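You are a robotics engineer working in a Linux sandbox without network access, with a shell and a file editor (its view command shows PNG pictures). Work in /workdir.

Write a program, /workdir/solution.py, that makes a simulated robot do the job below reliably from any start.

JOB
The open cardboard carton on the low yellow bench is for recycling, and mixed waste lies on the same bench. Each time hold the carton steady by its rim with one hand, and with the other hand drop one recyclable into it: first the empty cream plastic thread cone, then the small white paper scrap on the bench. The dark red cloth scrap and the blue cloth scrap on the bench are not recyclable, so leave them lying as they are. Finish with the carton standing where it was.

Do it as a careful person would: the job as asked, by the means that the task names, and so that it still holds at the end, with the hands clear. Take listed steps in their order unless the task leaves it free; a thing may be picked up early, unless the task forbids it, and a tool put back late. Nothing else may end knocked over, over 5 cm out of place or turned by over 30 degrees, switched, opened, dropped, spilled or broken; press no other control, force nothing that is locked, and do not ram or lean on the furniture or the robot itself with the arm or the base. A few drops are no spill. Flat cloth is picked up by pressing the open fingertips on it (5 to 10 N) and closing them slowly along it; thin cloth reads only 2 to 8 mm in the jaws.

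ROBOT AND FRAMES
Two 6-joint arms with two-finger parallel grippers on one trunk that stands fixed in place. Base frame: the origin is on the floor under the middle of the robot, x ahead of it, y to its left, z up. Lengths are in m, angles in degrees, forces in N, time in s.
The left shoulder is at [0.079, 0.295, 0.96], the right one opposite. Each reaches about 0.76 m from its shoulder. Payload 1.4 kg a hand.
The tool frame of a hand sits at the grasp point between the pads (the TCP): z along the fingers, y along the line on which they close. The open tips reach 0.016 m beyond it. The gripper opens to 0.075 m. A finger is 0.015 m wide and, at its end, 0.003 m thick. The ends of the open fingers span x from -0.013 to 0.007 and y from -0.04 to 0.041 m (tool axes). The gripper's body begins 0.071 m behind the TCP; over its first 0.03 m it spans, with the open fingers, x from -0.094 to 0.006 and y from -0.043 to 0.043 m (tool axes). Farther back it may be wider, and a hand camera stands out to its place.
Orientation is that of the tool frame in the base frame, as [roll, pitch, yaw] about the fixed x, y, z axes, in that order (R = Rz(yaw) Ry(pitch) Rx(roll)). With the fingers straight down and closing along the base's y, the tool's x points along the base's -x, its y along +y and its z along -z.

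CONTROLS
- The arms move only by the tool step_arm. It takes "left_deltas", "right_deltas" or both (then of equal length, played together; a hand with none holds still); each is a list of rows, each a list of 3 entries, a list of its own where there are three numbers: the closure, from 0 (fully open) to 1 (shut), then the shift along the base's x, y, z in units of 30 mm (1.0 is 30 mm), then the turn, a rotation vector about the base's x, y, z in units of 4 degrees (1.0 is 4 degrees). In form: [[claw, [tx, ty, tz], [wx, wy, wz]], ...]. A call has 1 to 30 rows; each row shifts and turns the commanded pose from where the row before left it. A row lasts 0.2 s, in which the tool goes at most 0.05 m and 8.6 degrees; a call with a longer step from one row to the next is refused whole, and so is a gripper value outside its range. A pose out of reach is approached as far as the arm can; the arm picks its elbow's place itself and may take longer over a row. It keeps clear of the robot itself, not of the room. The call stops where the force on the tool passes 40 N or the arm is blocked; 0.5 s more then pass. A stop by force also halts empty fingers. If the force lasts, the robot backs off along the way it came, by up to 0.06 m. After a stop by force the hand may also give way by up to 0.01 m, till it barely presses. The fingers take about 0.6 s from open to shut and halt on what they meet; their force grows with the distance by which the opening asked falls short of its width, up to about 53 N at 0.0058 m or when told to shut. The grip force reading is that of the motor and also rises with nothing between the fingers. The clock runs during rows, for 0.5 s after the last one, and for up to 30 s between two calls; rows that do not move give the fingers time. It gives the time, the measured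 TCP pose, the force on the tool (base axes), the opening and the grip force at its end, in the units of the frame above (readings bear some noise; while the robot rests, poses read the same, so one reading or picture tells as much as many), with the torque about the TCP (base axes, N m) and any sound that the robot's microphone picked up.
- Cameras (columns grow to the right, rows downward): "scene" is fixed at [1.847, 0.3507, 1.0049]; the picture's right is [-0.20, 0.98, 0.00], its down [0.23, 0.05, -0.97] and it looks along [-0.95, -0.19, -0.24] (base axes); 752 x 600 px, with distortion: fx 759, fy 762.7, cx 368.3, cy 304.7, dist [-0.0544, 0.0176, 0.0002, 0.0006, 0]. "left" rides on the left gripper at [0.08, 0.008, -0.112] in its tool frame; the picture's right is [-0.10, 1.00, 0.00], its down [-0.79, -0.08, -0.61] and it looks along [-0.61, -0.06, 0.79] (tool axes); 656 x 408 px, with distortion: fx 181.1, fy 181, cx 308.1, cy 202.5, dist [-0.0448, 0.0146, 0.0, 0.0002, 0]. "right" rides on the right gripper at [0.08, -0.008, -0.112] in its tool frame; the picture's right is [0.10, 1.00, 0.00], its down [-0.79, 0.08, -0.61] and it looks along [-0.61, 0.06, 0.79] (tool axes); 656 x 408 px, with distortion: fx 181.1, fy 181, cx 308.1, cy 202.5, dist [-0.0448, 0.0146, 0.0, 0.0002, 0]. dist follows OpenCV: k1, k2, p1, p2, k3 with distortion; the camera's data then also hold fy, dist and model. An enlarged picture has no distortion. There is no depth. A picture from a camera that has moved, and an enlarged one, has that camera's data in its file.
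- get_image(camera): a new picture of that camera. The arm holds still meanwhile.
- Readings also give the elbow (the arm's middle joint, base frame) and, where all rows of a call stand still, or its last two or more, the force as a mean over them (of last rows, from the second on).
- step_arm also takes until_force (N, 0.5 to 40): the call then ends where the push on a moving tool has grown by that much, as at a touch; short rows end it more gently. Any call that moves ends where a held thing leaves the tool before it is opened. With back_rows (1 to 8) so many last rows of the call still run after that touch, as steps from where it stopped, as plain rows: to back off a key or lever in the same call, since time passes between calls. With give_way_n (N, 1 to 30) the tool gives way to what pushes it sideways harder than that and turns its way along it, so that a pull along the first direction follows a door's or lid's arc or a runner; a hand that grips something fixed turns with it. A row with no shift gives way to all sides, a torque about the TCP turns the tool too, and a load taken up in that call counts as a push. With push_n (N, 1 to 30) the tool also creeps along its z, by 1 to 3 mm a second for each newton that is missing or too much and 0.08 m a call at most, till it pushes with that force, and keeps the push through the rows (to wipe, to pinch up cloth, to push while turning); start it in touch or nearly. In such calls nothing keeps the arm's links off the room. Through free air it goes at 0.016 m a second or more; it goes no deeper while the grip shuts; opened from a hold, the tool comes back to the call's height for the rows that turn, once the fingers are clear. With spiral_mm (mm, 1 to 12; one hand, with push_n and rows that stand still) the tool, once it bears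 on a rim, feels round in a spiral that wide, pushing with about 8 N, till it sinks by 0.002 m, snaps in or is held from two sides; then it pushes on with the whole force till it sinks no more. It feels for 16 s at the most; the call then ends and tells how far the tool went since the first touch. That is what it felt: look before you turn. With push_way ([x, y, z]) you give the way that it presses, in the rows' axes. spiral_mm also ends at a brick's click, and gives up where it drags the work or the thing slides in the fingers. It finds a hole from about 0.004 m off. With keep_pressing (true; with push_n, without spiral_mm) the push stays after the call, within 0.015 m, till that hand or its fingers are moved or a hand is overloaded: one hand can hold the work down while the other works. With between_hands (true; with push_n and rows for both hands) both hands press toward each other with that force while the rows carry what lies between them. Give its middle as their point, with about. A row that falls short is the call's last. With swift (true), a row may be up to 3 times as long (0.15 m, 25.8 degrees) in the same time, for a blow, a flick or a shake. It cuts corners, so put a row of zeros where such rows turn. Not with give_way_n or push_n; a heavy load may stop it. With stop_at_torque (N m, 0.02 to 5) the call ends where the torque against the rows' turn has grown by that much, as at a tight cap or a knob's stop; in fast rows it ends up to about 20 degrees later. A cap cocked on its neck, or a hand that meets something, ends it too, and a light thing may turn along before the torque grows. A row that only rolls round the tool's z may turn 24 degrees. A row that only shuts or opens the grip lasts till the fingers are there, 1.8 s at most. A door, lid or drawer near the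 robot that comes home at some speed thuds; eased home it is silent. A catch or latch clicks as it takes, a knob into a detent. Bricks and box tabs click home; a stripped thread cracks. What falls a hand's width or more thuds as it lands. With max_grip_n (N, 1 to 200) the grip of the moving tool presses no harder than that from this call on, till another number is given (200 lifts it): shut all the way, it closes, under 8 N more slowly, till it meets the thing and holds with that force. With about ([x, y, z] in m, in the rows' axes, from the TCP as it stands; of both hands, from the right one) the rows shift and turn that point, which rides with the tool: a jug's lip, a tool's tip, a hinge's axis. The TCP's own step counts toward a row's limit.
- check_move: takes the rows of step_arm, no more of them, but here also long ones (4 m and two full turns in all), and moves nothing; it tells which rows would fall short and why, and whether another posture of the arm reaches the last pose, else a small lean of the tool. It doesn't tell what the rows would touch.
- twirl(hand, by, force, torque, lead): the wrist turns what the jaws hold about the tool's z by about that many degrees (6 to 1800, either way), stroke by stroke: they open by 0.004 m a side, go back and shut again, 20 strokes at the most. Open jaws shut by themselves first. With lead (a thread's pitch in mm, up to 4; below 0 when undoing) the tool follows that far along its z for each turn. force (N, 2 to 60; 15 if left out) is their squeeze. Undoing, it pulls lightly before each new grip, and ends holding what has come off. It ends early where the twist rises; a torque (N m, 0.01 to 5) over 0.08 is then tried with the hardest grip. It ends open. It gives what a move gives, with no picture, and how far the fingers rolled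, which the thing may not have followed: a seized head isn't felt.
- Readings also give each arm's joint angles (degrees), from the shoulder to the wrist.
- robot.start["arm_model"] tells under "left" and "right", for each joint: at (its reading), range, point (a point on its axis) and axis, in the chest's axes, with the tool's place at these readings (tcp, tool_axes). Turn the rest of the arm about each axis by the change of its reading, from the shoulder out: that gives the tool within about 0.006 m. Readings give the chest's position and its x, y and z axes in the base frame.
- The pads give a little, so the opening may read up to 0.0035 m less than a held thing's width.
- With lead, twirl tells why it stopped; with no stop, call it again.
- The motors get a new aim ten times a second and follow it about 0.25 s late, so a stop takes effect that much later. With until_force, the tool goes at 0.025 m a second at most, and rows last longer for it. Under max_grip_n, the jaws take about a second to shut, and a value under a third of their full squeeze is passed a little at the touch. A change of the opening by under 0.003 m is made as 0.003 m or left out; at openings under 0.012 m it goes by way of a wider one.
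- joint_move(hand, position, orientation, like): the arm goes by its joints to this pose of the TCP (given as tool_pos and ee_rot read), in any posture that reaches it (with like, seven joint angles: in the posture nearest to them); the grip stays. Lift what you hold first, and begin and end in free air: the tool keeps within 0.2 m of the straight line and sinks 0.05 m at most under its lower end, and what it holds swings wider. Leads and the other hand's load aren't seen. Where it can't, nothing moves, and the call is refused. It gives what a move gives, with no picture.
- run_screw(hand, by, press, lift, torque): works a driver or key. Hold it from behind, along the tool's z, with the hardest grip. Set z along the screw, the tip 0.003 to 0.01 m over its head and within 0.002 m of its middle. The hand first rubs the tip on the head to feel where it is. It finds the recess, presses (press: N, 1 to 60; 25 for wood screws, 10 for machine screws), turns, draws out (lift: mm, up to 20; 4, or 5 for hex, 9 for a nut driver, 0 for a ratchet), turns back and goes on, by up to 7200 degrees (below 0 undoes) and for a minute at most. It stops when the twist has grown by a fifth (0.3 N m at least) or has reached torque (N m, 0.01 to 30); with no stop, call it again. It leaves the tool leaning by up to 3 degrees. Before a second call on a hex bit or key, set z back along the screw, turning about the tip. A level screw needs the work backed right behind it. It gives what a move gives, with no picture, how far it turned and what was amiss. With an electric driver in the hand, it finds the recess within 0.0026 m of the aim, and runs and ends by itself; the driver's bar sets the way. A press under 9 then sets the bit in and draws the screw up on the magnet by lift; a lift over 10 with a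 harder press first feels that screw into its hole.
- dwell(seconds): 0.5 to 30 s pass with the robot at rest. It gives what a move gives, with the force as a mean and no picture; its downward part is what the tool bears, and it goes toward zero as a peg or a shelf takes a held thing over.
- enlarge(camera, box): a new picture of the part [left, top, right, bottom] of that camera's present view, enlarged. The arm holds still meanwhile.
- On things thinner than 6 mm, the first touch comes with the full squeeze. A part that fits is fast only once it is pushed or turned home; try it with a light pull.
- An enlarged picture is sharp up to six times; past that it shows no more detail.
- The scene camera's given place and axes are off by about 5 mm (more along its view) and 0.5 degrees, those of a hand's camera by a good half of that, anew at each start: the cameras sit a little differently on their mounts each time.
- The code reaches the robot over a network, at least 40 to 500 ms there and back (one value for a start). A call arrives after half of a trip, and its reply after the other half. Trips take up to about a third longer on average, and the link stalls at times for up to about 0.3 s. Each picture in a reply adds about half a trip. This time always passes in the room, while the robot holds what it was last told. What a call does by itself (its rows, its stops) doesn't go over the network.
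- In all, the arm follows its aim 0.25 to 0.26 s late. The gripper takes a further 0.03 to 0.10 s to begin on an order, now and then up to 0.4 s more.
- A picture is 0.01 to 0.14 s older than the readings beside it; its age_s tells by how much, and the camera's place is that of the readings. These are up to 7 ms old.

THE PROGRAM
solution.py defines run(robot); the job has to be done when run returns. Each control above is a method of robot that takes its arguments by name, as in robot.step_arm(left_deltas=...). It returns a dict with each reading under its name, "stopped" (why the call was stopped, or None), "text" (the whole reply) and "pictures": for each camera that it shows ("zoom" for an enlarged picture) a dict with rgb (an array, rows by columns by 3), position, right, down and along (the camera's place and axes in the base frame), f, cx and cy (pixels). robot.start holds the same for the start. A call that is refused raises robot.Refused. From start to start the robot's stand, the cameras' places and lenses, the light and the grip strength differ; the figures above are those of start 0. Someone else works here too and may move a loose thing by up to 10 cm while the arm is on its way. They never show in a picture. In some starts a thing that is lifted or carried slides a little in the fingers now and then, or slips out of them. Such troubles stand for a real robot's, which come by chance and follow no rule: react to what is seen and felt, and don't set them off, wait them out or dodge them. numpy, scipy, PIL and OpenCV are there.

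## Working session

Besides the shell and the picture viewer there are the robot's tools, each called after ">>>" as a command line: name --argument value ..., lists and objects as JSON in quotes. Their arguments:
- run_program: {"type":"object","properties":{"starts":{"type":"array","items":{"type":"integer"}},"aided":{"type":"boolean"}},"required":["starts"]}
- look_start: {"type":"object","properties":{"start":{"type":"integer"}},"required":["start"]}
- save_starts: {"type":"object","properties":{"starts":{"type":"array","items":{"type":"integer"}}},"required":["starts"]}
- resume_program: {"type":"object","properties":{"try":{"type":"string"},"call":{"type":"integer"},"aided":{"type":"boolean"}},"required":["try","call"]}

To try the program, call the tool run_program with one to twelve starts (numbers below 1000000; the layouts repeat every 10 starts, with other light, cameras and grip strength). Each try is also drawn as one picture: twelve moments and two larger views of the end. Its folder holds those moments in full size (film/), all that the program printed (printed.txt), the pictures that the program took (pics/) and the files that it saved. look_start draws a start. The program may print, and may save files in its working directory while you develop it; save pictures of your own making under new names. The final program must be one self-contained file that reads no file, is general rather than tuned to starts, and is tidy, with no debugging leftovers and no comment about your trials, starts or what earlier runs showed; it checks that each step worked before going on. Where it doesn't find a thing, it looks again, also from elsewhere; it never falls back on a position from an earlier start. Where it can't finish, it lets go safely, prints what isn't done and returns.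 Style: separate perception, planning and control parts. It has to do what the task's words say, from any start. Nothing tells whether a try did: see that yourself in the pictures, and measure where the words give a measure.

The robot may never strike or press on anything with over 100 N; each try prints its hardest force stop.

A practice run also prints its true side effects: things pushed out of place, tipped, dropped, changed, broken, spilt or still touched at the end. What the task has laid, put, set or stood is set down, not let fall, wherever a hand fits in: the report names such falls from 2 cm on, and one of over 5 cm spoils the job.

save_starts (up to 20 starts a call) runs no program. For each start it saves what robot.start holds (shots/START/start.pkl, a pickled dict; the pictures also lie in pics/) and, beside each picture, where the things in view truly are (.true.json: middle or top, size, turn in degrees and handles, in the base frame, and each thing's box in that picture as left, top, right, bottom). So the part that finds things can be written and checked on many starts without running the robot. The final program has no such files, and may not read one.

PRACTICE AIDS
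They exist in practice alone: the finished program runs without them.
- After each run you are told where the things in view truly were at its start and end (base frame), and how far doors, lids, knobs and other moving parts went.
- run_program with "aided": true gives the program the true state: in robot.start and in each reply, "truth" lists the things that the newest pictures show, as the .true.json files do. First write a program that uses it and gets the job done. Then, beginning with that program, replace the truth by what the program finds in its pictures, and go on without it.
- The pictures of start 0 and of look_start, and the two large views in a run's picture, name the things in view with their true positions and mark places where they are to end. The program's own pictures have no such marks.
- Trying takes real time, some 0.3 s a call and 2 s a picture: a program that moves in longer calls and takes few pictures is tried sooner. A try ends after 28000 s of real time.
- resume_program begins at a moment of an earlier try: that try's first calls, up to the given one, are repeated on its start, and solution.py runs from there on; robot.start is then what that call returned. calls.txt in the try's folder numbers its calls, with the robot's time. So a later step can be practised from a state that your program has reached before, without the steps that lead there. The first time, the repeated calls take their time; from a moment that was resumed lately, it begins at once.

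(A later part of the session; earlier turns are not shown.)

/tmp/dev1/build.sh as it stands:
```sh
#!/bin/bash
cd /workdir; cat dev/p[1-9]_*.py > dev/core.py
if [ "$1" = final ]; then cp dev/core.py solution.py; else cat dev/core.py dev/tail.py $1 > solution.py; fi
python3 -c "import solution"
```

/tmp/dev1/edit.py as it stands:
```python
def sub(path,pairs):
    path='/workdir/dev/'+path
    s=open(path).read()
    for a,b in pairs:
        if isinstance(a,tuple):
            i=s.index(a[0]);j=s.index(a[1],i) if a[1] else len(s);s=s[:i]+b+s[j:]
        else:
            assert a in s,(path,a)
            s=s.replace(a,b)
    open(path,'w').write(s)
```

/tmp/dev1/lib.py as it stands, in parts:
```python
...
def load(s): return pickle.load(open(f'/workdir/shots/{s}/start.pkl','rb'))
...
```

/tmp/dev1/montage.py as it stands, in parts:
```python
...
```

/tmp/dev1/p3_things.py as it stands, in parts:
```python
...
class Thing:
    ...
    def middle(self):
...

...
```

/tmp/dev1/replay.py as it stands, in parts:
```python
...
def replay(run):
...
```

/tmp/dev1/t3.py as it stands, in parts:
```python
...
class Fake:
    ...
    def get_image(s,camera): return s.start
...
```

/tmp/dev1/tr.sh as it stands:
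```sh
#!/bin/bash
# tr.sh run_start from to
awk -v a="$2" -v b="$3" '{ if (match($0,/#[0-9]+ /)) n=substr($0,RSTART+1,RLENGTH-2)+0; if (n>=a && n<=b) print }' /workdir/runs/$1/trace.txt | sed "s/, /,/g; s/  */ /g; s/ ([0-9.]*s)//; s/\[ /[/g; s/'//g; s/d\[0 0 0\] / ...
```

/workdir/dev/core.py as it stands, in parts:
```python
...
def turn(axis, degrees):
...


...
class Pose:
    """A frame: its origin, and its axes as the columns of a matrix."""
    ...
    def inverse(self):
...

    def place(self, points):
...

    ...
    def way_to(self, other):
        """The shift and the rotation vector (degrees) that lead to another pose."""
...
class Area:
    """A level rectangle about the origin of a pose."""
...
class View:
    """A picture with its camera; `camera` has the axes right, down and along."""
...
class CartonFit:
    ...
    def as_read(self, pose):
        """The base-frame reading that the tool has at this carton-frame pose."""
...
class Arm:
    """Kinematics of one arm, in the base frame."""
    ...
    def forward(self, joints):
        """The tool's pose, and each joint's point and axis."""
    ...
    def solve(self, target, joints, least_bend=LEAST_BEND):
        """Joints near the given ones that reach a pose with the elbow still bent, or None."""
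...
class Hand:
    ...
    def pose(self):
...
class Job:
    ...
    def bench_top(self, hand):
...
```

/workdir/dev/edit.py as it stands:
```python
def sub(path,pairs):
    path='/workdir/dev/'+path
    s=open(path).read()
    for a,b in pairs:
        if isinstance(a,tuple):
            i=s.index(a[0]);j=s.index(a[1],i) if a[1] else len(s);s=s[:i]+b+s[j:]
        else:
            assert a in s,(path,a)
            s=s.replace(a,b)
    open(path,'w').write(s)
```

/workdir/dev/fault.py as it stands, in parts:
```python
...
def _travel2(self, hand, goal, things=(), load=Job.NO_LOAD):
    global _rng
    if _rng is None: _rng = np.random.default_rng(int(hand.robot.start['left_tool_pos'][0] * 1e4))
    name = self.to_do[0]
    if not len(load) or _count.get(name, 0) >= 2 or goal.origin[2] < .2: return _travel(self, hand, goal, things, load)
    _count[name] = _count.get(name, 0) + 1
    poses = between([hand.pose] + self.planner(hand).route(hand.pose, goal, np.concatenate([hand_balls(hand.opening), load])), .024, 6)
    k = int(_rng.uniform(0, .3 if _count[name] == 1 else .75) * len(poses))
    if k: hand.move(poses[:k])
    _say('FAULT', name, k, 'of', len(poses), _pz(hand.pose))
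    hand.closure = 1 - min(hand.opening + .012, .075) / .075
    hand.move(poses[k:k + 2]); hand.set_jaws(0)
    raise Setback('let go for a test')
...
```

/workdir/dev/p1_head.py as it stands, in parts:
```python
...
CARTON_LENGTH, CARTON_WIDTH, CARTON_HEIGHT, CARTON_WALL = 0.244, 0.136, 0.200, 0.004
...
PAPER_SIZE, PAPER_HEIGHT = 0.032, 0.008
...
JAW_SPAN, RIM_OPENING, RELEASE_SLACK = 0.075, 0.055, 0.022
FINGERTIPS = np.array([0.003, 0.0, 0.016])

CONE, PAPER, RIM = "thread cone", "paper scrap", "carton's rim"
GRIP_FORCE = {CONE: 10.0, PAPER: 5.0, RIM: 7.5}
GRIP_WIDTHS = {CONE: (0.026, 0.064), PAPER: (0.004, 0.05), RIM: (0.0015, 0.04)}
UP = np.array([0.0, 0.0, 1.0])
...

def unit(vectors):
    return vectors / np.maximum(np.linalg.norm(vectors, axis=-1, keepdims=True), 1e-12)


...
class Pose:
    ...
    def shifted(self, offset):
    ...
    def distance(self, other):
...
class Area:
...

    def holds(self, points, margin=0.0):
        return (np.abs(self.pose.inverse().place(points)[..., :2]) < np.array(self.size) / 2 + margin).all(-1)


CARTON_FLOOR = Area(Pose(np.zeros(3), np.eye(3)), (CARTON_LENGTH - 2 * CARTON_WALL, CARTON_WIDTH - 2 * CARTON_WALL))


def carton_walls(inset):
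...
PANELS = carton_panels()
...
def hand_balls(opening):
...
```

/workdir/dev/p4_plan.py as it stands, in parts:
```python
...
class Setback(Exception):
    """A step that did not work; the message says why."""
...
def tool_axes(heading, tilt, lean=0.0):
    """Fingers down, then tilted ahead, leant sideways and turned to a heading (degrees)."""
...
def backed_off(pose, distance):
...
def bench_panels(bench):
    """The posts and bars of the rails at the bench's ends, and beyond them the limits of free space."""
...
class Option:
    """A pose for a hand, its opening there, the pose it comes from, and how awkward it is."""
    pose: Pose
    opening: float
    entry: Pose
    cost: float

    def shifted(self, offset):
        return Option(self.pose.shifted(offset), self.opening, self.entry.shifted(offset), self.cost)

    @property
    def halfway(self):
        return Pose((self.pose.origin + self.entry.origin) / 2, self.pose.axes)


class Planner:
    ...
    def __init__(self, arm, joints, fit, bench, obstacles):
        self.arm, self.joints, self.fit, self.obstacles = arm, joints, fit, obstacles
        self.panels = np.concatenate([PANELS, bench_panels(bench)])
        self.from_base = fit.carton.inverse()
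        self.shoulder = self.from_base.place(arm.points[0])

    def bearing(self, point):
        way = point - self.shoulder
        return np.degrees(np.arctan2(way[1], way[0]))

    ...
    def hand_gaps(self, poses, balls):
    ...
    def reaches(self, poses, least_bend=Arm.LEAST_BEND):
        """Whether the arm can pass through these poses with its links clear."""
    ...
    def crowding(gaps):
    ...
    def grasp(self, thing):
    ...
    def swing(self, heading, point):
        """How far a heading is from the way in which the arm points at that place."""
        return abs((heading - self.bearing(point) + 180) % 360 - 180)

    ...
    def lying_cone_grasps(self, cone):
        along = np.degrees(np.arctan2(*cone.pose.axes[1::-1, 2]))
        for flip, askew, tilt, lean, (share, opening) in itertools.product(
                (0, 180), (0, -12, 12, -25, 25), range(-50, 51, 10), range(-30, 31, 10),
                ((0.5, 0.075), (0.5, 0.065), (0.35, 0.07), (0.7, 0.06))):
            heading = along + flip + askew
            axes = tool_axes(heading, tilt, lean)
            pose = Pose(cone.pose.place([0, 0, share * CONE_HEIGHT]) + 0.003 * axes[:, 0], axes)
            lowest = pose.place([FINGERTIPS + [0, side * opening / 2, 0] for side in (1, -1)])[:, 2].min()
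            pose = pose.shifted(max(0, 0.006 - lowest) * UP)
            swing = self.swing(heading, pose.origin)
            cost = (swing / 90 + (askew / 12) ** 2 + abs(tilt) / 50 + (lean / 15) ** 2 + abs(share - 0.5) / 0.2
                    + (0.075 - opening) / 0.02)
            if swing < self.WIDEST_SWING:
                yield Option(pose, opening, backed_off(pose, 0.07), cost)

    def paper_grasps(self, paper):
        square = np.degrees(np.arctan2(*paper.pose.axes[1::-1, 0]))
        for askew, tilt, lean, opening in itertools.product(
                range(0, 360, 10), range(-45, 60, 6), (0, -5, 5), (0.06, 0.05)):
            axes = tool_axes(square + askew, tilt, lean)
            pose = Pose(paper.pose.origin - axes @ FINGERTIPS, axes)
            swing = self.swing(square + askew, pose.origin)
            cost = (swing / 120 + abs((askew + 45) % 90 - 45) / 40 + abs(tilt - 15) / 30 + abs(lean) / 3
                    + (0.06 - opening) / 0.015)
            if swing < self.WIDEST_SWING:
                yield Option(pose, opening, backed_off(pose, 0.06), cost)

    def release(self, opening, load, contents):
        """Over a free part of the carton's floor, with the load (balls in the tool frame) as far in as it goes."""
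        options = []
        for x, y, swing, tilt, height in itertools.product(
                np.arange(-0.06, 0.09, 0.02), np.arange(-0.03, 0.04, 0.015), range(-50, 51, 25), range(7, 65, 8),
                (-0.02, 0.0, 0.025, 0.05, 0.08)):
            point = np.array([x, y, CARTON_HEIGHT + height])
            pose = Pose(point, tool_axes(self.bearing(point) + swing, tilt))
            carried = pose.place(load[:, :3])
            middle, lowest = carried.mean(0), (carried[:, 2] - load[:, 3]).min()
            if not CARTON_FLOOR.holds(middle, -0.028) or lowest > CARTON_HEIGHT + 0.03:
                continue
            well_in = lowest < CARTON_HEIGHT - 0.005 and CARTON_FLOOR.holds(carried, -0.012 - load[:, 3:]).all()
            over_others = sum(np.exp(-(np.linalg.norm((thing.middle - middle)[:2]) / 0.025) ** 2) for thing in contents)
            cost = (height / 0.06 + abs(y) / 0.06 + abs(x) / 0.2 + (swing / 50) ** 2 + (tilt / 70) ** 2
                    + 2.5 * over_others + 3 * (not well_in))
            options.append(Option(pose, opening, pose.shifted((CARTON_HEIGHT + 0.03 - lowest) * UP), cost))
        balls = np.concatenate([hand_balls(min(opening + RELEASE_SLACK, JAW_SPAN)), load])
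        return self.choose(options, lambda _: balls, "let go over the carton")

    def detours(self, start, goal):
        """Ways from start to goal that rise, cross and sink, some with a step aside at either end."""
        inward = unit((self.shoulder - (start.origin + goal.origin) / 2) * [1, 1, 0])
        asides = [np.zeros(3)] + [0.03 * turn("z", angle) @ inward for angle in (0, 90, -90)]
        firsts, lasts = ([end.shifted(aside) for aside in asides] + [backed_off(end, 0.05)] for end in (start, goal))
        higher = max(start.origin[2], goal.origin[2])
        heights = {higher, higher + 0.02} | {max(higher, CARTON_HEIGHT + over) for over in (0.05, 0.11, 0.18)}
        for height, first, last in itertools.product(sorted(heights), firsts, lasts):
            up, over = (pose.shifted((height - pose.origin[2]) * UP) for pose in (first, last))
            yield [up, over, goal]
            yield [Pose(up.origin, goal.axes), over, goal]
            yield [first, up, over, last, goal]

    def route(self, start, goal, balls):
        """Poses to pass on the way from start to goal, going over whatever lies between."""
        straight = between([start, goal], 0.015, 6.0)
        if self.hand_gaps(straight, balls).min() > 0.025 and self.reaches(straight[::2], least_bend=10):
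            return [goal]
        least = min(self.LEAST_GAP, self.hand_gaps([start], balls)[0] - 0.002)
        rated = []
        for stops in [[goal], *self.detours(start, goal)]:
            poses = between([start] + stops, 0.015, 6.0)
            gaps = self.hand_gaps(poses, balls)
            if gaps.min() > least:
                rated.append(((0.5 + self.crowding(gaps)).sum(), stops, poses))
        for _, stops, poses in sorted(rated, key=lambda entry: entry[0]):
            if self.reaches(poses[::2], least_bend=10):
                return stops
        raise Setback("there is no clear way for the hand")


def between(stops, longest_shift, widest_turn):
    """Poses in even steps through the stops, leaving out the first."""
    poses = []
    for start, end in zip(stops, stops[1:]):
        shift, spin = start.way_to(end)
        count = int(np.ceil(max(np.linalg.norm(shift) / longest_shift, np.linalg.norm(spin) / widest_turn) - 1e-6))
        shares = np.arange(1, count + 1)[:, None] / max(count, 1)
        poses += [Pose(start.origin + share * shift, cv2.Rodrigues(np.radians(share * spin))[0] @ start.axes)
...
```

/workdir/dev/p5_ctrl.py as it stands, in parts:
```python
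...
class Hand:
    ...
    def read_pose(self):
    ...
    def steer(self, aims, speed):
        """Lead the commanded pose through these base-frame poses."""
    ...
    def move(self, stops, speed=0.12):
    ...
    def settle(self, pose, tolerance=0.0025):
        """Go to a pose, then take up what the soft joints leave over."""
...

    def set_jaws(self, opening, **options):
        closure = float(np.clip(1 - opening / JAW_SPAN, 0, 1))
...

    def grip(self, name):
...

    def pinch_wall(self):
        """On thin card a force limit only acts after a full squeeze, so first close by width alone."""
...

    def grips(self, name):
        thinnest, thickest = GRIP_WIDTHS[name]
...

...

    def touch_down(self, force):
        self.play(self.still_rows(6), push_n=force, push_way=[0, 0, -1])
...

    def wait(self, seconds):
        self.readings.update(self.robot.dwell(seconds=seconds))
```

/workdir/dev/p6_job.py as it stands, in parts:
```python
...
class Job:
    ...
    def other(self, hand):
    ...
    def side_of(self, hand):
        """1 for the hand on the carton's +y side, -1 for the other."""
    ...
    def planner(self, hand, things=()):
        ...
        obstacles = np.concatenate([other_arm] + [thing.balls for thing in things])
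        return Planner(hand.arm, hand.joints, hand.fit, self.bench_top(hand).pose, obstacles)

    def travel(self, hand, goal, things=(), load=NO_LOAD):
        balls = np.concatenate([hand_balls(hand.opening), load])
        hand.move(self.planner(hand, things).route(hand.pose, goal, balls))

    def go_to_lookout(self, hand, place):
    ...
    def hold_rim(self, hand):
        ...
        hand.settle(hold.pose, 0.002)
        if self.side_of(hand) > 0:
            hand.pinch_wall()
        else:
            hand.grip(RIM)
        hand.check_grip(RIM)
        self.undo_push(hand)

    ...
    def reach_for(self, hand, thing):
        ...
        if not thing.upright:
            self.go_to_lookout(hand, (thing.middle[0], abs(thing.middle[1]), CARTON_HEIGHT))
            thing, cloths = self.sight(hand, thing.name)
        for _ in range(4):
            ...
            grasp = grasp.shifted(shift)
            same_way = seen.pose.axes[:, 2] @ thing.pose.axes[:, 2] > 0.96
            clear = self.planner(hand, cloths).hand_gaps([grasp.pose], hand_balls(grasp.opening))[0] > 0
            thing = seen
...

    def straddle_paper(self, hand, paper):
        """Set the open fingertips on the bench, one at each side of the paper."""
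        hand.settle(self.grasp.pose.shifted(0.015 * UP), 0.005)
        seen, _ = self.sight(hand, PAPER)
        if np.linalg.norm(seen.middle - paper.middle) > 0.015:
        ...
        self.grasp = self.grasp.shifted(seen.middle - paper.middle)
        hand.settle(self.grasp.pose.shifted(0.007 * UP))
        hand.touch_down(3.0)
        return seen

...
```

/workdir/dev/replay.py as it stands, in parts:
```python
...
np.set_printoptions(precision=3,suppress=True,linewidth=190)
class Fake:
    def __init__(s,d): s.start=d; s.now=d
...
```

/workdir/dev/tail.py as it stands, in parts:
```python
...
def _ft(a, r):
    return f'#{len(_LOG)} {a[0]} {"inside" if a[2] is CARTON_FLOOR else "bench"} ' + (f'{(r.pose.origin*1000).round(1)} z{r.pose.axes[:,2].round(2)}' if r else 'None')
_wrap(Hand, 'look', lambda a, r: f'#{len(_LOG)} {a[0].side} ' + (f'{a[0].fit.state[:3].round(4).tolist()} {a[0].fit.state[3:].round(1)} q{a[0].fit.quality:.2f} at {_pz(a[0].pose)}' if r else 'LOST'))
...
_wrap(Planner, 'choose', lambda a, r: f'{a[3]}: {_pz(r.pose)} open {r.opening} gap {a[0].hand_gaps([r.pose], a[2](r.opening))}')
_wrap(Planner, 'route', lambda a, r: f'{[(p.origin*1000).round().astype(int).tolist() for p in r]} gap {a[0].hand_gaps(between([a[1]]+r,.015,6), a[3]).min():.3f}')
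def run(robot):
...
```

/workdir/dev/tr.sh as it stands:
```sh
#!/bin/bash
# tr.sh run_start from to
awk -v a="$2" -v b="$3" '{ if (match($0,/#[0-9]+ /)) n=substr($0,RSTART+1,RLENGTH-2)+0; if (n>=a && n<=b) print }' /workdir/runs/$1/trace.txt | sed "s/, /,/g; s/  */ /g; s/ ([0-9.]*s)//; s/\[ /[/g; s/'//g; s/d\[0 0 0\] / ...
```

>>> resume_program --try "009_start101" --call 63

```text
start 101: the program ran to its end; ended at 139 s after 20 calls; force stops 0; side effects: thread carton is still touched; picture: runs/012_start101/film.png
truly, at the start (base frame, m): open thread carton middle [0.522, 0.028, 0.501], turned -84.0 degrees; empty thread cone middle [0.48, -0.13, 0.457], turned -90.0 degrees; paper scrap middle [0.47, 0.22, 0.404], turned -90.0 degrees; cloth scrap middle [0.59, 0.25, 0.403], turned -90.0 degrees; cloth scrap middle [0.629, 0.18, 0.403], turned -90.0 degrees; coverstitch machine stitch dial middle [0.42, 0.5, 0.88], turned to 70.0 degrees (shut 0.0, open 140.0); coverstitch machine looper cover middle [0.29, 0.478, 0.772], turned to 0.0 degrees (shut 0.0, open 85.0); coverstitch machine power switch middle [0.45, 0.39, 0.639], turned to 0.0 degrees (shut 0.0, open 90.0); coverstitch machine hand wheel middle [0.497, 0.57, 0.93], turned to -0.0 degrees (shut 0.0, open 360.0)
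truly, at the end (base frame, m): open thread carton middle [0.521, 0.029, 0.501], turned -84.0 degrees; empty thread cone middle [0.624, 0.086, 0.461], turned -94.0 degrees; paper scrap middle [0.457, 0.217, 0.404], turned -85.0 degrees; cloth scrap middle [0.59, 0.25, 0.403], turned -90.0 degrees; cloth scrap middle [0.629, 0.18, 0.403], turned -90.0 degrees; bundle bench middle [0.545, 0.035, 0.29], turned -90.0 degrees; coverstitch machine power switch middle [0.45, 0.39, 0.639], turned to 0.0 degrees (shut 0.0, open 90.0); crumpled plastic bag middle [0.546, -0.02, 0.057], turned -90.0 degrees
truly, parts that move: coverstitch machine stitch dial turns from 0 (shut) to 140 (open) degrees: 70 at the start, 70 to 70 on the way, 70 at the end; coverstitch machine looper cover turns from 0 (shut) to 85 (open) degrees: 0 at the start, 0 to 0 on the way, 0 at the end; coverstitch machine power switch turns from 0 (shut) to 90 (open) degrees: 0 at the start, 0 to 0 on the way, 0 at the end; coverstitch machine hand wheel turns from 0 (shut) to 360 (open) degrees: -0 at the start, -0 to -0 on the way, -0 at the end
[0.4681, 0.2174, 0.4245]
0.2 [0, 0, -3] {} [0.4663, 0.2183, 0.42] [-4.0, -0.6, 4.2] 0.0601 0.0 None
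0.2 [0, 0, -3] {} [0.4677, 0.218, 0.418] [-3.5, -0.4, 4.6] 0.0601 0.1 None
0.2 [0, 0, -3] {} [0.4682, 0.2179, 0.4172] [-7.5, 0.9, 12.4] 0.0601 0.1 None
0.2 [0, 0, -3] {} [0.4687, 0.2177, 0.4172] [0.9, -0.2, 3.3] 0.0601 0.1 None
0.2 [0, 0, -3] {} [0.4686, 0.2177, 0.4168] [-6.0, 0.0, 12.1] 0.0601 0.1 None
1 [0, 0, 0] {'max_grip_n': 5} [0.4739, 0.2164, 0.4167] [-1.7, -0.7, 6.7] 0.0308 6.6 None
1 [0, 0, 30] {} [0.4538, 0.2204, 0.4291] [3.6, -2.1, -6.3] 0.0308 6.1 None
1 [0, 0, 0] {} [0.4538, 0.2205, 0.4289] [2.6, -0.6, -5.2] 0.0308 6.1 None
1 [0, 0, -20] {} [0.4676, 0.2177, 0.4174] [-4.5, 1.4, 9.0] 0.0308 6.2 None
0.2 [0, 0, 0] {} [0.469, 0.2174, 0.4179] [1.5, 0.6, 0.4] 0.0597 0.0 None
0.2 [0, 0, 10] {} [0.4568, 0.2204, 0.4182] [4.6, -0.3, -6.8] 0.0597 0.1 None
0.2 [0, 0, 0] {'push_n': 3, 'push_way': [0, 0, -1]} [0.4705, 0.2176, 0.417] [-4.2, 1.3, 9.6] 0.0597 0.1 None
0.2 [0, 0, 0] {} [0.4706, 0.2175, 0.417] [-4.3, 0.8, 8.7] 0.0597 0.1 None
1 [0, 0, 0] {'max_grip_n': 5} [0.4753, 0.2176, 0.4169] [-0.4, -0.4, 4.1] 0.0304 6.5 None
1 [0, 0, 30] {} [0.4563, 0.2199, 0.4314] [4.3, 0.6, -8.2] 0.0304 7.2 None
1 [0, 0, 0] {} [0.4563, 0.2202, 0.4313] [3.0, -0.8, -5.0] 0.0304 7.2 None
1 [0, 0, 0] {} [0.4563, 0.2202, 0.4313] [2.3, -0.7, -4.9] 0.0304 6.7 None
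1 [0, 0, 10] {} [0.4563, 0.2209, 0.4417] [4.0, 0.5, -4.8] 0.0304 7.3 None
1 [0, 0, -38] {} [0.4691, 0.2186, 0.4172] [-3.8, 0.6, 5.2] 0.03 4.4 None
0.2 [0, 0, 0] {} [0.4713, 0.2181, 0.4175] [-0.9, -0.1, 4.4] 0.0601 0.2 None
```

```bash
cd /workdir; cat > solution.py <<'EOF'
def run(robot):
    def go(c, d, n=1, rz=0, say=False, **k):
        r = robot.step_arm(left_deltas=[[c, [x/30/n for x in d], [0,0,rz/4/n]]]*n, **k)
        if say or r['stopped']: print(' ', say, r['left_tool_pos'], r['left_ee_rot'][2], r['left_grip_width'], r['left_grip_force'], r['stopped'] or '')
        return r
    def truth():
        print([(o['centre'], o.get('yaw')) for o in robot.get_image(camera='left')['truth'] if 'paper' in o['name']])
    go(.2, [0,0,10], 2)
    for rz, f in ((15, 5), (-30, 5), (38, 5)):
        go(.2, [0,0,0], 7, rz)
        go(.2, [0,0,-19], 3)
        truth()
        go(1, [0,0,0], 2, say='grip', max_grip_n=f)
        r = go(1, [0,0,0], 10, say='wait')
        go(1-(r['left_grip_width']+.008)/.075, [0,0,0], 2)
        go(1, [0,0,0], 2, say='regrip', max_grip_n=f)
        truth()
        go(.2, [0,0,0], 2)
        go(.2, [0,0,30], 3)
        go(.2, [0,0,-11], 2)
EOF
```

```text
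(no output)
```

>>> resume_program --try "009_start101" --call 63 --aided true

```text
start 101: the program ran to its end; ended at 162 s after 34 calls; force stops 0; side effects: thread carton is still touched; picture: runs/013_start101/film.png
truly, at the start (base frame, m): open thread carton middle [0.522, 0.028, 0.501], turned -84.0 degrees; empty thread cone middle [0.48, -0.13, 0.457], turned -90.0 degrees; paper scrap middle [0.47, 0.22, 0.404], turned -90.0 degrees; cloth scrap middle [0.59, 0.25, 0.403], turned -90.0 degrees; cloth scrap middle [0.629, 0.18, 0.403], turned -90.0 degrees; coverstitch machine stitch dial middle [0.42, 0.5, 0.88], turned to 70.0 degrees (shut 0.0, open 140.0); coverstitch machine looper cover middle [0.29, 0.478, 0.772], turned to 0.0 degrees (shut 0.0, open 85.0); coverstitch machine power switch middle [0.45, 0.39, 0.639], turned to 0.0 degrees (shut 0.0, open 90.0); coverstitch machine hand wheel middle [0.497, 0.57, 0.93], turned to -0.0 degrees (shut 0.0, open 360.0)
truly, at the end (base frame, m): open thread carton middle [0.521, 0.029, 0.501], turned -84.0 degrees; empty thread cone middle [0.624, 0.086, 0.461], turned -95.0 degrees; paper scrap middle [0.426, 0.237, 0.404], turned -166.0 degrees; cloth scrap middle [0.59, 0.25, 0.403], turned -90.0 degrees; cloth scrap middle [0.629, 0.18, 0.403], turned -90.0 degrees; bundle bench middle [0.545, 0.035, 0.29], turned -90.0 degrees; coverstitch machine power switch middle [0.45, 0.39, 0.639], turned to 0.0 degrees (shut 0.0, open 90.0)
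truly, parts that move: coverstitch machine stitch dial turns from 0 (shut) to 140 (open) degrees: 70 at the start, 70 to 70 on the way, 70 at the end; coverstitch machine looper cover turns from 0 (shut) to 85 (open) degrees: 0 at the start, 0 to 0 on the way, 0 at the end; coverstitch machine power switch turns from 0 (shut) to 90 (open) degrees: 0 at the start, 0 to 0 on the way, 0 at the end; coverstitch machine hand wheel turns from 0 (shut) to 360 (open) degrees: -0 at the start, -0 to -0 on the way, -0 at the end
[([0.47, 0.22, 0.404], -90.0)]
  grip [0.4721, 0.2184, 0.4174] -153.1 0.0304 4.8 
  wait [0.4721, 0.2184, 0.4174] -153.1 0.0304 5.7 
  regrip [0.4721, 0.2181, 0.4174] -153.1 0.0304 4.4 
[([0.465, 0.215, 0.404], -68.0)]
[([0.465, 0.215, 0.404], -68.0)]
  grip [0.4734, 0.2186, 0.4179] 177.1 0.0 42.6 stopped in row 2 (left hand): the held thing left the tool; the commanded pose is now the measured one
  wait [0.473, 0.2181, 0.4181] 177.0 0.0 42.1 
  regrip [0.4732, 0.2181, 0.4181] 177.0 0.0 0.0 
[([0.428, 0.238, 0.404], -168.0)]
[([0.428, 0.238, 0.404], -168.0)]
  grip [0.477, 0.2173, 0.421] -145.0 0.0 42.4 
  wait [0.477, 0.2173, 0.421] -145.0 0.0 42.3 
  regrip [0.4764, 0.2176, 0.421] -145.0 0.0 0.1 
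[([0.428, 0.238, 0.404], -168.0)]
```

```bash
cd /workdir; dev/tr.sh 011_start24 143 157 | cut -c1-190; python3 dev/ev.py paper runs/011_start2[0-4] | cut -c1-120
```

```text
 #143 truth [(cart,[0.522,0.031,0.501],-84.0,1),(cone,[0.439,-0.521,0.022],-152.0,99),(pap,[0.444,0.225,0.404],-89.0,0)]
look #143 left [0.5433,0.0671,0.4003] [5.7 -0.8 -2.5 0.7] q0.87 at [-77 176 321] h-6 t-1 l0.4
find_thing #143 paper scrap bench [-85.7 165.9 0. ] z[0. 0. 1.]
choose take the paper scrap: [-87 166 16] h-6 t15 l0.0 open 0.06 gap [0.025]
 #144 t292.4 l n2 c0.20 p[0.45,0.2338,0.7227] F[-0.5,0.2,-0.4] w0.0596 g0.1 
route [[-102,168,74]] gap 0.027
 #145 t295.4 l n11 c0.20 d[-33 -9 -261] p[0.4233,0.2268,0.4724] F[-1.8,1.0,4.5] w0.0596 g0.1 
 #146 truth [(cart,[0.522,0.031,0.501],-84.0,1),(cone,[0.439,-0.521,0.022],-152.0,99),(pap,[0.444,0.225,0.404],-89.0,0)]
look #146 left [0.5428,0.069,0.3984] [5.7 -1.4 -2.6 1. ] q0.96 at [-103 169 74] h-6 t15 l-0.9
find_thing #146 paper scrap bench [-86.1 164.1 0. ] z[0. 0. 1.]
find_cloths [array([0.054,0.177]),array([0.088,0.102])]
 #147 t297.9 l n1 c0.20 d[-1 0 -2] p[0.4243,0.2262,0.4698] F[-3.4,2.0,5.2] w0.0596 g0.0 
 #148 t299.6 l n4 c0.20 d[16 0 -43] p[0.4395,0.2241,0.4262] F[-4.7,2.3,6.7] w0.0596 g0.1 
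 #149 truth [(cart,[0.522,0.031,0.501],-84.0,1),(cone,[0.439,-0.521,0.022],-152.0,99),(pap,[0.444,0.225,0.404],-89.0,0)]
look #149 left [0.5436,0.0704,0.3979] [5.7 -1.5 -2.6 1. ] q1.00 at [-88 163 28] h-6 t16 l-0.6
find_thing #149 paper scrap bench [-86.9 165. 0. ] z[0. 0. 1.]
find_cloths [array([0.051,0.176]),array([0.086,0.102])]
 #150 t301.8 l n1 c0.20 d[0 2 -9] p[0.4397,0.2256,0.4175] F[-4.1,0.0,4.8] w0.0596 g0.1 
 #151 t302.9 l n1 c0.20 d[0 0 3] p[0.4379,0.2262,0.4176] F[3.7,-1.0,-2.6] w0.0596 g0.0 
 #152 t303.9 l n1 c0.20 d[1 0 3] p[0.4318,0.2275,0.4162] F[2.2,-0.7,-2.9] w0.0596 g0.0 
 #153 t305.1 l n2 c0.20 d[6 -1 4] p[0.4323,0.2272,0.4171] F[-0.7,-0.5,-1.3] w0.0596 g0.1 
 #154 t306.4 l n2 c0.20 d[6 -1 3] p[0.4398,0.2256,0.4202] F[-1.9,0.6,-0.8] w0.0596 g0.0 
 #155 t308.6 l n6 c0.20 {push_n: 3.0,push_way: [0,0,-1]} p[0.4521,0.2234,0.4141] F[-6.8,0.8,11.2] w0.0596 g0.0 
 #156 t313.3 l n2 c1.00 {max_grip_n: 5.0} p[0.4581,0.2223,0.414] F[0.4,0.0,2.6] w0.0 g2.5 
 #157 t314.6 dwell [(0.0,2.2),(0.0231,4.7)] 
runs/011_start20
  #81 bench [-56.9 161. 0. ] TRUE ([-59,162,4],-90.0,0)
  paper scrap: [-58 161 16] h4 t15 l0.0 open 0.06 gap [0.027]
  #98 bench [-57.4 161.7 0. ]
  #102 bench [-57.8 162. 0. ]
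  FAULT paper scrap 3 of 19 [-82 169 93] h4 t14 l0.5
  #115 bench [-89.6 169.1 0. ] TRUE ([-88,172,4],-88.0,0)
  paper scrap: [-91 169 16] h-6 t15 l0.0 open 0.06 gap [0.029]
  #118 bench [-89.6 169. 0. ]
  #121 bench [-89.7 167.7 0. ]
  FAULT paper scrap 10 of 21 [-115 176 249] h-6 t12 l0.8
  #137 bench None TRUE ([-319,214,-396],139.0,0)
  #142 bench None TRUE ([-319,212,-396],139.0,0)
runs/011_start21
  #93 bench [-58.9 158.5 0. ] TRUE ([-59,160,4],-90.0,0)
  paper scrap: [-60 158 16] h4 t15 l0.0 open 0.06 gap [0.024]
  #108 bench [-59.6 157.4 0. ] TRUE ([-59,158,4],-90.0,0)
  #112 bench [-59.9 157.4 0. ]
  FAULT paper scrap 5 of 19 [-88 165 131] h4 t14 l0.5
  #125 bench [-100.3 167.5 0. ] TRUE ([-98,169,4],-90.0,0)
  paper scrap: [-102 168 16] h-6 t15 l0.0 open 0.06 gap [0.027]
  #128 bench [-99.7 166.2 0. ]
  #131 bench [-99.7 166.8 0. ]
  FAULT paper scrap 10 of 21 [-124 174 247] h-6 t14 l0.0
  #147 bench None TRUE ([-221,260,-396],15.0,179)
  #152 bench None TRUE ([-221,259,-396],15.0,179)
  choose SETBACK there is no clear pose within reach to look at the bench
runs/011_start22
  #104 bench [-59.2 160. 0. ] TRUE ([-59,161,4],-90.0,0)
  paper scrap: [-60 160 16] h4 t15 l0.0 open 0.06 gap [0.026]
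  #120 bench [-58.9 160.1 0. ] TRUE ([-59,162,4],-90.0,0)
  #124 bench [-59.5 159.8 0. ]
  FAULT paper scrap 5 of 19 [-86 168 131] h4 t14 l0.2
  #137 bench [-92.7 169. 0. ] TRUE ([-92,170,4],-83.0,0)
  paper scrap: [-94 169 16] h3 t15 l0.0 open 0.06 gap [0.035]
  #140 bench [-92.9 168.6 0. ]
  #143 bench [-93.7 168.1 0. ]
  FAULT paper scrap 15 of 21 [-30 112 259] h-31 t23 l-0.0
  #159 bench [-37.7 120.3 0. ] TRUE ([-36,120,4],-119.0,0)
  paper scrap: [-36 122 16] h22 t3 l-5.0 open 0.05 gap [0.004]
  #162 bench [-36.7 118.8 0. ]
  #165 bench [-37.5 118.6 0. ]
  #170 t317.2 l n4 c1.00 d[-3 0 30] p[0.4276,0.1832,0.4309] F[3.9,-1.5,-5.3] w0.0066 g0.0 stopped in row 4 (left hand): 
  #176 bench [-41.6 123. 0. ] TRUE ([-40,123,4],-112.0,0)
  paper scrap: [-40 125 16] h20 t3 l-5.0 open 0.05 gap [0.006]
  #179 bench [-41.4 121.9 0. ]
  #183 bench [-41. 121.9 0. ]
  #190 t352.2 l n4 c1.00 d[-2 2 30] p[0.4224,0.1849,0.428] F[-4.7,0.0,5.4] w0.0191 g0.1 stopped in row 4 (left hand): th
  #196 bench [-44. 120.5 0. ] TRUE ([-42,120,4],-106.0,0)
  choose SETBACK there is no clear pose within reach to take the paper scrap
  #198 bench [-41.8 120.2 0. ]
  paper scrap: [-40 122 16] h24 t3 l-5.0 open 0.05 gap [0.004]
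  #201 bench [-43.6 118.8 0. ]
  #205 bench [-43.7 118.9 0. ]
  #211 t392.3 l n4 c1.00 d[-4 2 30] p[0.423,0.1807,0.4307] F[-0.1,0.1,0.4] w0.0242 g0.0 stopped in row 4 (left hand): th
  #217 bench [-48.4 119. 0. ] TRUE ([-46,119,4],-103.0,0)
  choose SETBACK there is no clear pose within reach to take the paper scrap
  #219 bench [-48.2 119. 0. ]
runs/011_start23
  #73 bench [-58.2 161.3 0. ] TRUE ([-59,162,4],-90.0,0)
  paper scrap: [-59 161 16] h4 t15 l0.0 open 0.06 gap [0.027]
  #89 bench [-57.9 160.2 0. ] TRUE ([-59,161,4],-90.0,0)
  #93 bench [-57.5 160.7 0. ]
  FAULT paper scrap 4 of 19 [-79 172 118] h4 t15 l0.4
  #106 bench [-88. 170.6 0. ] TRUE ([-87,171,4],-88.0,0)
  paper scrap: [-89 171 16] h-6 t15 l0.0 open 0.06 gap [0.027]
  #109 bench [-87.1 169. 0. ]
  #112 bench [-88.1 169.8 0. ]
  FAULT paper scrap 9 of 21 [-113 180 245] h-6 t13 l0.5
  #124 bench None TRUE ([-183,182,-396],-73.0,179)
  #129 bench None TRUE ([-183,181,-396],-73.0,179)
runs/011_start24
  #106 bench [-57.6 159.4 0. ] TRUE ([-59,160,4],-90.0,0)
  paper scrap: [-59 159 16] h4 t15 l0.0 open 0.06 gap [0.025]
  #125 bench [-59. 156.9 0. ] TRUE ([-59,158,4],-90.0,0)
  #129 bench [-59.2 157.4 0. ]
  FAULT paper scrap 0 of 21 [-78 164 32] h4 t15 l0.5
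  #143 bench [-85.7 165.9 0. ] TRUE ([-84,167,4],-89.0,0)
  paper scrap: [-87 166 16] h-6 t15 l0.0 open 0.06 gap [0.025]
  #146 bench [-86.1 164.1 0. ]
  #149 bench [-86.9 165. 0. ]
  #163 bench [-103.9 164.1 0. ] TRUE ([-104,164,4],-145.0,0)
  paper scrap: [-105 164 16] h9 t15 l0.0 open 0.06 gap [0.03]
  #166 bench [-105.7 162.1 0. ]
  #169 bench [-105.7 162.2 0. ]
  #175 t353.4 l n12 c1.00 d[ 33 -20 214] p[0.4449,0.2047,0.6531] F[3.6,-0.5,-1.3] w0.0196 g0.1 stopped in row 12 (left h
  #179 bench [-60.5 138.9 0. ] TRUE ([-60,141,4],55.0,0)
  paper scrap: [-67 145 13] h-41 t45 l0.0 open 0.05 gap [0.012]
  #182 bench [-60.8 141.9 0. ]
  #186 bench [-58.6 138.2 0. ] TRUE ([-61,142,4],55.0,0)
  #205 inside [66.8 4.1 0. ] TRUE ([63,4,8],69.0,0)
```

```bash
cd /workdir; cat > dev/t7.py <<'EOF'
import sys; sys.path.insert(0,'/workdir/dev')
import core as C, numpy as np, pickle
from scipy.spatial.transform import Rotation as R
np.set_printoptions(precision=2,suppress=True,linewidth=190)
for d in sys.argv[1:]:
  log=pickle.load(open(d+'/log.pkl','rb'));st=log[0][2]
  for side in ('left','right'):
    arm=C.Arm(st,side)
    rp=lambda r: C.Pose(np.array(r[side+'_tool_pos']),R.from_euler('xyz',r[side+'_ee_rot'],degrees=True).as_matrix())
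    aim=rp(st);out=[]
    for name,k,r in log[1:]:
        rows=k.get(side+'_deltas')
        if not rows: continue
        hist=[aim]
        for c,t,w in rows:
            aim=C.Pose(aim.origin+np.array(t)*.03,R.from_rotvec(np.array(w)*4,degrees=True).as_matrix()@aim.axes);hist.append(aim)
        if r['stopped'] or 'push_n' in k: aim=rp(r);continue
        q=np.radians(r[side+'_joint angles'])[arm.real]
        tool,P,A=arm.forward(q);J=np.r_[np.cross(A,tool.origin-P).T,A.T]
        f=lambda a,b: np.degrees(np.linalg.solve(J,np.r_[a.way_to(b)[0],np.radians(a.way_to(b)[1])]))
        out.append((f(rp(r),aim),f(hist[max(0,len(hist)-4)],aim)))
    E=np.array([o[0] for o in out]);M=np.array([o[1] for o in out])
    s=''
    for j in range(6):
        p,n=E[M[:,j]>1.5,j],E[M[:,j]<-1.5,j]
        s+=f' | {np.median(p):.2f}({p.std():.2f}) {np.median(n):.2f}({n.std():.2f})' if len(p) and len(n) else ' | -'
    print(d[9:],side[0],s)
EOF
python3 dev/t7.py runs/009_start10[1-4] runs/011_start24 2>&1 | cut -c1-190
```

```text
start101 l  | - | 0.79(0.67) -1.60(0.78) | 0.21(0.24) -0.89(0.95) | 0.71(1.35) -0.57(0.74) | 0.40(0.22) -0.18(0.09) | 0.43(0.11) -0.29(0.08)
start101 r  | 0.21(0.05) -0.12(0.03) | 0.71(0.16) -0.91(0.07) | 0.14(0.39) -0.15(0.48) | 0.14(0.40) -0.36(0.21) | 0.35(0.04) -0.15(0.07) | 0.50(0.07) -0.22(0.12)
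start102 l  | 0.06(0.00) -0.17(0.09) | 0.64(0.57) -1.29(0.56) | 0.43(0.52) -0.44(0.75) | 1.30(1.37) -0.41(1.16) | 0.02(0.16) -0.40(0.26) | 0.40(0.10) -0.35(0.35)
start102 r  | 0.08(0.05) -0.14(0.16) | 0.68(0.48) -0.94(0.20) | 0.56(0.36) -0.27(1.06) | -0.14(0.46) -0.67(0.24) | 0.18(0.04) -0.25(0.10) | 0.33(0.08) -0.53(0.19)
start103 l  | 0.15(0.08) -0.00(0.16) | 0.67(0.53) -0.70(0.55) | 0.41(0.22) -0.36(0.34) | 0.79(0.59) -0.28(0.42) | 0.46(0.18) -0.25(0.05) | 0.37(0.04) 0.15(0.33)
start103 r  | 0.25(0.07) -0.16(0.13) | 0.50(0.32) -1.11(0.29) | 0.45(0.23) -0.04(0.58) | -0.01(0.68) -0.37(0.23) | 0.48(0.00) -0.28(0.02) | 0.20(0.02) -0.25(0.08)
start104 l  | 0.31(0.00) -0.05(0.14) | 0.82(0.38) -0.98(0.54) | -0.07(0.77) -0.79(1.24) | 0.57(1.10) -0.04(0.81) | 0.39(0.05) -0.26(0.00) | 0.43(0.14) -0.23(0.08)
start104 r  | 0.14(0.06) -0.11(0.14) | 0.85(0.48) -0.78(0.28) | 0.63(0.56) -0.12(1.14) | 0.03(0.74) -0.63(0.54) | 0.47(0.12) -0.15(0.01) | 0.28(0.06) -0.36(0.09)
start24 l  | 0.23(0.18) -0.24(0.28) | 0.68(0.77) -0.90(0.69) | -0.00(0.60) -0.81(1.26) | 0.66(1.04) -0.11(0.84) | 0.19(0.31) -0.30(0.23) | 0.29(0.33) -0.25(0.21)
start24 r  | 0.02(0.12) -0.47(0.08) | 0.88(0.47) -0.40(0.21) | 0.49(0.22) 0.02(0.99) | 0.22(0.55) -0.26(0.35) | 0.40(0.26) -0.19(0.27) | 0.53(0.37) -0.39(0.20)
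```

```bash
cd /workdir; cat > dev/collect.py <<'EOF'
"""Store (view, areas, truth) for every hand picture of the given runs in dev/looks/."""
import sys; sys.path.insert(0,'/workdir/dev')
import core as C, numpy as np, pickle, cv2, os
from replay import replay
cv2.setNumThreads(1)
def one(run):
    out=[];T={}
    for n,h,v,rep,j in replay(run):
        for o in rep.get('truth',[]): T[o['name']]=o
        if v is None or 'open thread carton' not in T: continue
        k=T['open thread carton'];yaw=k['yaw']+90
        F=C.Pose(np.r_[k['centre'][:2],.4]+C.turn('z',yaw-6)@[.0233,.0366,0],C.turn('z',yaw)).inverse()
        t={nm:(F.place(T[key]['centre']),T[key].get('yaw'),T[key].get('tilt')) for nm,key in ((C.CONE,'empty thread cone'),(C.PAPER,'paper scrap')) if key in T}
        out.append(dict(run=run,n=n,side=h.side,pic={k:x for k,x in rep['pictures'][h.side].items()},gains=h.gains,cam=(v.camera.origin,v.camera.axes),free=v.free>0,bench=(j.bench_top(h).pose.origin,j.bench_top(h).pose.axes),truth=t,at=h.pose.origin))
    os.makedirs('/workdir/dev/looks',exist_ok=True);pickle.dump(out,open(f'/workdir/dev/looks/{run}.pkl','wb'));return run,len(out)
def looks(run):
    for d in pickle.load(open(f'/workdir/dev/looks/{run}.pkl','rb')):
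        v=C.View(d['pic'],d['gains']);v.camera=C.Pose(*d['cam']);v.free=d['free'].astype(np.float32)
        yield d,v,C.Area(C.Pose(*d['bench']),(C.BENCH_DEPTH,C.BENCH_LENGTH))
if __name__=='__main__':
    import multiprocessing as mp
    print(mp.Pool(2).map(one,sys.argv[1:]))
EOF
nproc; time python3 dev/collect.py 11.20 11.21 11.22 11.23 11.24 8.1 8.5 8.6 8.8 8.9 8.11 8.12 8.13 8.14 7.0 7.2 7.3 7.7
```

```text
2multiprocessing.pool.RemoteTraceback: 
"""
Traceback (most recent call last):
  File "/workdir/dev/collect.py", line 8, in one
    for n,h,v,rep,j in replay(run):
                       ~~~~~~^^^^^
  File "/workdir/dev/replay.py", line 11, in replay
    r=Fake(log[0][2]);j=C.Job(r);j.survey()
                        ~~~~~^^^
  File "/workdir/dev/core.py", line 1081, in __init__
    self.troubles = (Setback, robot.Refused)
                              ^^^^^^^^^^^^^
AttributeError: 'Fake' object has no attribute 'Refused'
"""

The above exception was the direct cause of the following exception:

Traceback (most recent call last):
  File "/workdir/dev/collect.py", line 22, in <module>
    print(mp.Pool(2).map(one,sys.argv[1:]))
          ~~~~~~~~~~~~~~^^^^^^^^^^^^^^^^^^
AttributeError: 'Fake' object has no attribute 'Refused'

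real	0m8.260s
user	0m13.855s
sys	0m0.369s
```

```bash
cd /workdir; sed -i 's/^class Fake:/class Fake:\n    Refused=KeyError/' dev/replay.py dev/t3.py; cat > /tmp/e.py <<'EOF'
import sys; sys.path.insert(0,'/workdir/dev')
from edit import sub
sub('p1_head.py',[
("FINGERTIPS = np.array([0.003, 0.0, 0.016])","FINGERTIPS = np.array([-0.001, 0.0, 0.017])"),
("PAPER: (0.004, 0.05)","PAPER: (0.004, PAPER_SIZE + 0.0025)"),
('''def unit(vectors):''','''def heading_of(way):
    return np.degrees(np.arctan2(way[1], way[0]))


def angle_gap(degrees, period=360):
    """How far an angle is from the nearest multiple of the period."""
    return abs((degrees + period / 2) % period - period / 2)


def unit(vectors):'''),
(('    def holds(self, points, margin=0.0):','\n\nCARTON_FLOOR'),'''    def depth(self, points):
        """How far inside the edge each point lies."""
        return (np.array(self.size) / 2 - np.abs(self.pose.inverse().place(points)[..., :2])).min(-1)

    def holds(self, points, margin=0.0):
        return self.depth(points) > -margin
'''),
])
sub('p3_things.py',[
('''    @property
    def balls(self):
        if self.name == CONE:''','''    def angle_to(self, other):
        """By how many degrees another sighting of the same thing is turned."""
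        if self.name == CONE:
            return np.degrees(np.arccos(np.clip(self.pose.axes[:, 2] @ other.pose.axes[:, 2], -1, 1)))
        return angle_gap(heading_of(self.pose.axes[:, 0]) - heading_of(other.pose.axes[:, 0]), 90)

    @property
    def balls(self):
        if self.name == CONE:'''),
])
sub('p4_plan.py',[
('''        self.arm, self.joints, self.fit, self.obstacles = arm, joints, fit, obstacles
        self.panels = np.concatenate([PANELS, bench_panels(bench)])''','''        self.arm, self.joints, self.fit, self.bench, self.obstacles = arm, joints, fit, bench, obstacles
        self.panels = np.concatenate([PANELS, bench_panels(bench.pose)])'''),
('''        way = point - self.shoulder
        return np.degrees(np.arctan2(way[1], way[0]))''','''        return heading_of(point - self.shoulder)'''),
("return abs((heading - self.bearing(point) + 180) % 360 - 180)","return angle_gap(heading - self.bearing(point))"),
("along = np.degrees(np.arctan2(*cone.pose.axes[1::-1, 2]))","along = heading_of(cone.pose.axes[:, 2])"),
(("    def paper_grasps(self, paper):","    def release("),'''    def paper_grasps(self, paper):
        square = heading_of(paper.pose.axes[:, 0])
        for flip, askew, tilt, lean, opening in itertools.product(
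                range(0, 360, 90), range(-36, 46, 9), range(-45, 60, 6), (0, -4, 4), (0.06, 0.05)):
            heading = square + flip + askew
            axes = tool_axes(heading, tilt, lean)
            pose = Pose(paper.pose.origin - axes @ FINGERTIPS, axes)
            swing = self.swing(heading, pose.origin)
            cost = swing / 120 + (askew / 12) ** 2 + abs(tilt - 15) / 30 + abs(lean) / 2 + (0.06 - opening) / 0.015
            if swing < self.WIDEST_SWING:
                yield Option(pose, opening, backed_off(pose, 0.06), cost)

'''),
("CARTON_FLOOR.holds(carried, -0.012 - load[:, 3:]).all()","CARTON_FLOOR.holds(carried, -0.012 - load[:, 3]).all()"),
(("    def detours(self, start, goal):","\n\ndef between"),'''    def detours(self, start, goal):
        """Ways from start to goal that rise, cross and sink, some with a step aside at either end."""
        asides = np.array([(0, 0, 0), (-0.03, 0, 0), (0, 0.03, 0), (0, -0.03, 0), (0.06, 0, 0)])
        firsts, lasts = ([end.shifted(aside) for aside in asides] + [backed_off(end, 0.05)] for end in (start, goal))
        higher = max(start.origin[2], goal.origin[2])
        heights = {higher, higher + 0.02} | {max(higher, CARTON_HEIGHT + over) for over in (0.05, 0.11, 0.18)}
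        for height, first, last in itertools.product(sorted(heights), firsts, lasts):
            up, over = (pose.shifted((height - pose.origin[2]) * UP) for pose in (first, last))
            yield [up, over, goal]
            yield [Pose(up.origin, goal.axes), over, goal]
            yield [first, up, over, last, goal]

    def exposure(self, poses):
        """High where a thing that slips from the hand might fall off the bench."""
        return 6 * np.exp(-np.maximum(self.bench.depth([pose.origin for pose in poses]), 0) / 0.04)

    def route(self, start, goal, opening, load):
        """Poses to pass on the way from start to goal, going over whatever lies between."""
        balls = np.concatenate([hand_balls(opening), load])
        straight = between([start, goal], 0.015, 6.0)
        if self.hand_gaps(straight, balls).min() > 0.025 and self.reaches(straight[::2], least_bend=10):
            return [goal]
        least = min(self.LEAST_GAP, self.hand_gaps([start], balls)[0] - 0.002)
        rated = []
        for stops in [[goal], *self.detours(start, goal)]:
            poses = between([start] + stops, 0.015, 6.0)
            gaps = self.hand_gaps(poses, balls)
            if gaps.min() > least:
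                costs = 0.5 + self.crowding(gaps) + (self.exposure(poses) if len(load) else 0)
                rated.append((costs.sum(), stops, poses))
        for _, stops, poses in sorted(rated, key=lambda entry: entry[0]):
            if self.reaches(poses[::2], least_bend=10):
                return stops
        raise Setback("there is no clear way for the hand")
'''),
])
sub('p5_ctrl.py',[
(("    def pinch_wall(self):","    def grips("),""),
(("    def touch_down(self, force):","    def wait("),""),
('''    def set_jaws(self''','''    def touch_down(self, pose):
        """Sink in short steps, steering toward a pose on the bench, until the bench stops the fingertips."""
        step = 0.004
        for _ in range(10):
            before = self.read_pose.origin
            error = self.fit.as_read(pose).origin - before
            self.steer([self.aim.shifted([*0.7 * error[:2], -step])], 0.03)
            if before[2] - self.read_pose.origin[2] < 0.4 * step and self.pose.distance(pose) < 0.007:
                return
        raise Setback(f"the {self.side} fingertips do not come to rest on the bench")

    def set_jaws(self'''),
])
sub('p6_job.py',[
("self.bench_top(hand).pose, obstacles)","self.bench_top(hand), obstacles)"),
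('''        balls = np.concatenate([hand_balls(hand.opening), load])
        hand.move(self.planner(hand, things).route(hand.pose, goal, balls))''','''        hand.move(self.planner(hand, things).route(hand.pose, goal, hand.opening, load))'''),
('''        if self.side_of(hand) > 0:
            hand.pinch_wall()
        else:
            hand.grip(RIM)
''','''        hand.grip(RIM)
'''),
('''            self.go_to_lookout(hand, (thing.middle[0], abs(thing.middle[1]), CARTON_HEIGHT))
''','''            with contextlib.suppress(Setback):
                self.go_to_lookout(hand, (thing.middle[0], abs(thing.middle[1]), CARTON_HEIGHT))
'''),
('''            same_way = seen.pose.axes[:, 2] @ thing.pose.axes[:, 2] > 0.96
''','''            same_way = seen.angle_to(thing) < 10
'''),
('''        hand.settle(self.grasp.pose.shifted(0.015 * UP), 0.005)
''','''        hand.move([self.grasp.pose.shifted(0.016 * UP)], 0.06)
'''),
('''        hand.settle(self.grasp.pose.shifted(0.007 * UP))
        hand.touch_down(3.0)
''','''        hand.touch_down(self.grasp.pose)
'''),
])
sub('tail.py',[("between([a[1]]+r,.015,6), a[3])","between([a[1]]+r,.015,6), np.r_[hand_balls(a[3]), a[4]])"),
("z{r.pose.axes[:,2].round(2)}'","' + (f'h{heading_of(r.pose.axes[:,0])%90:.0f}' if a[0]==PAPER else '' if r.upright else f'LY{heading_of(r.pose.axes[:,2]):.0f}')")])
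sub('fault.py',[("np.concatenate([hand_balls(hand.opening), load]))","hand.opening, load)")])
EOF
python3 /tmp/e.py && dev/build.sh dev/fault.py && grep -n "_ft" -A1 dev/tail.py | head -3
```

```text
35:def _ft(a, r):
36-    return f'#{len(_LOG)} {a[0]} {"inside" if a[2] is CARTON_FLOOR else "bench"} ' + (f'{(r.pose.origin*1000).round(1)} ' + (f'h{heading_of(r.pose.axes[:,0])%90:.0f}' if a[0]==PAPER else '' if r.upright else f'LY{heading_of(r.pose.axes[:,2]):.0f}') if r else 'None')
--
```

```bash
cd /workdir; sed -i 's/        for _ in range(10):\n            before/XX/' dev/p5_ctrl.py; python3 - <<'EOF'
import sys; sys.path.insert(0,'/workdir/dev')
from edit import sub
sub('p5_ctrl.py',[("        for _ in range(10):\n            before","        for _ in range(9):\n            before")])
sub('fault.py',[("_rng.uniform(0, .3 if _count[name] == 1 else .75)","_rng.uniform(.15, .55 if _count[name] == 1 else .75)")])
EOF
dev/build.sh dev/fault.py
```

```text
(no output)
```

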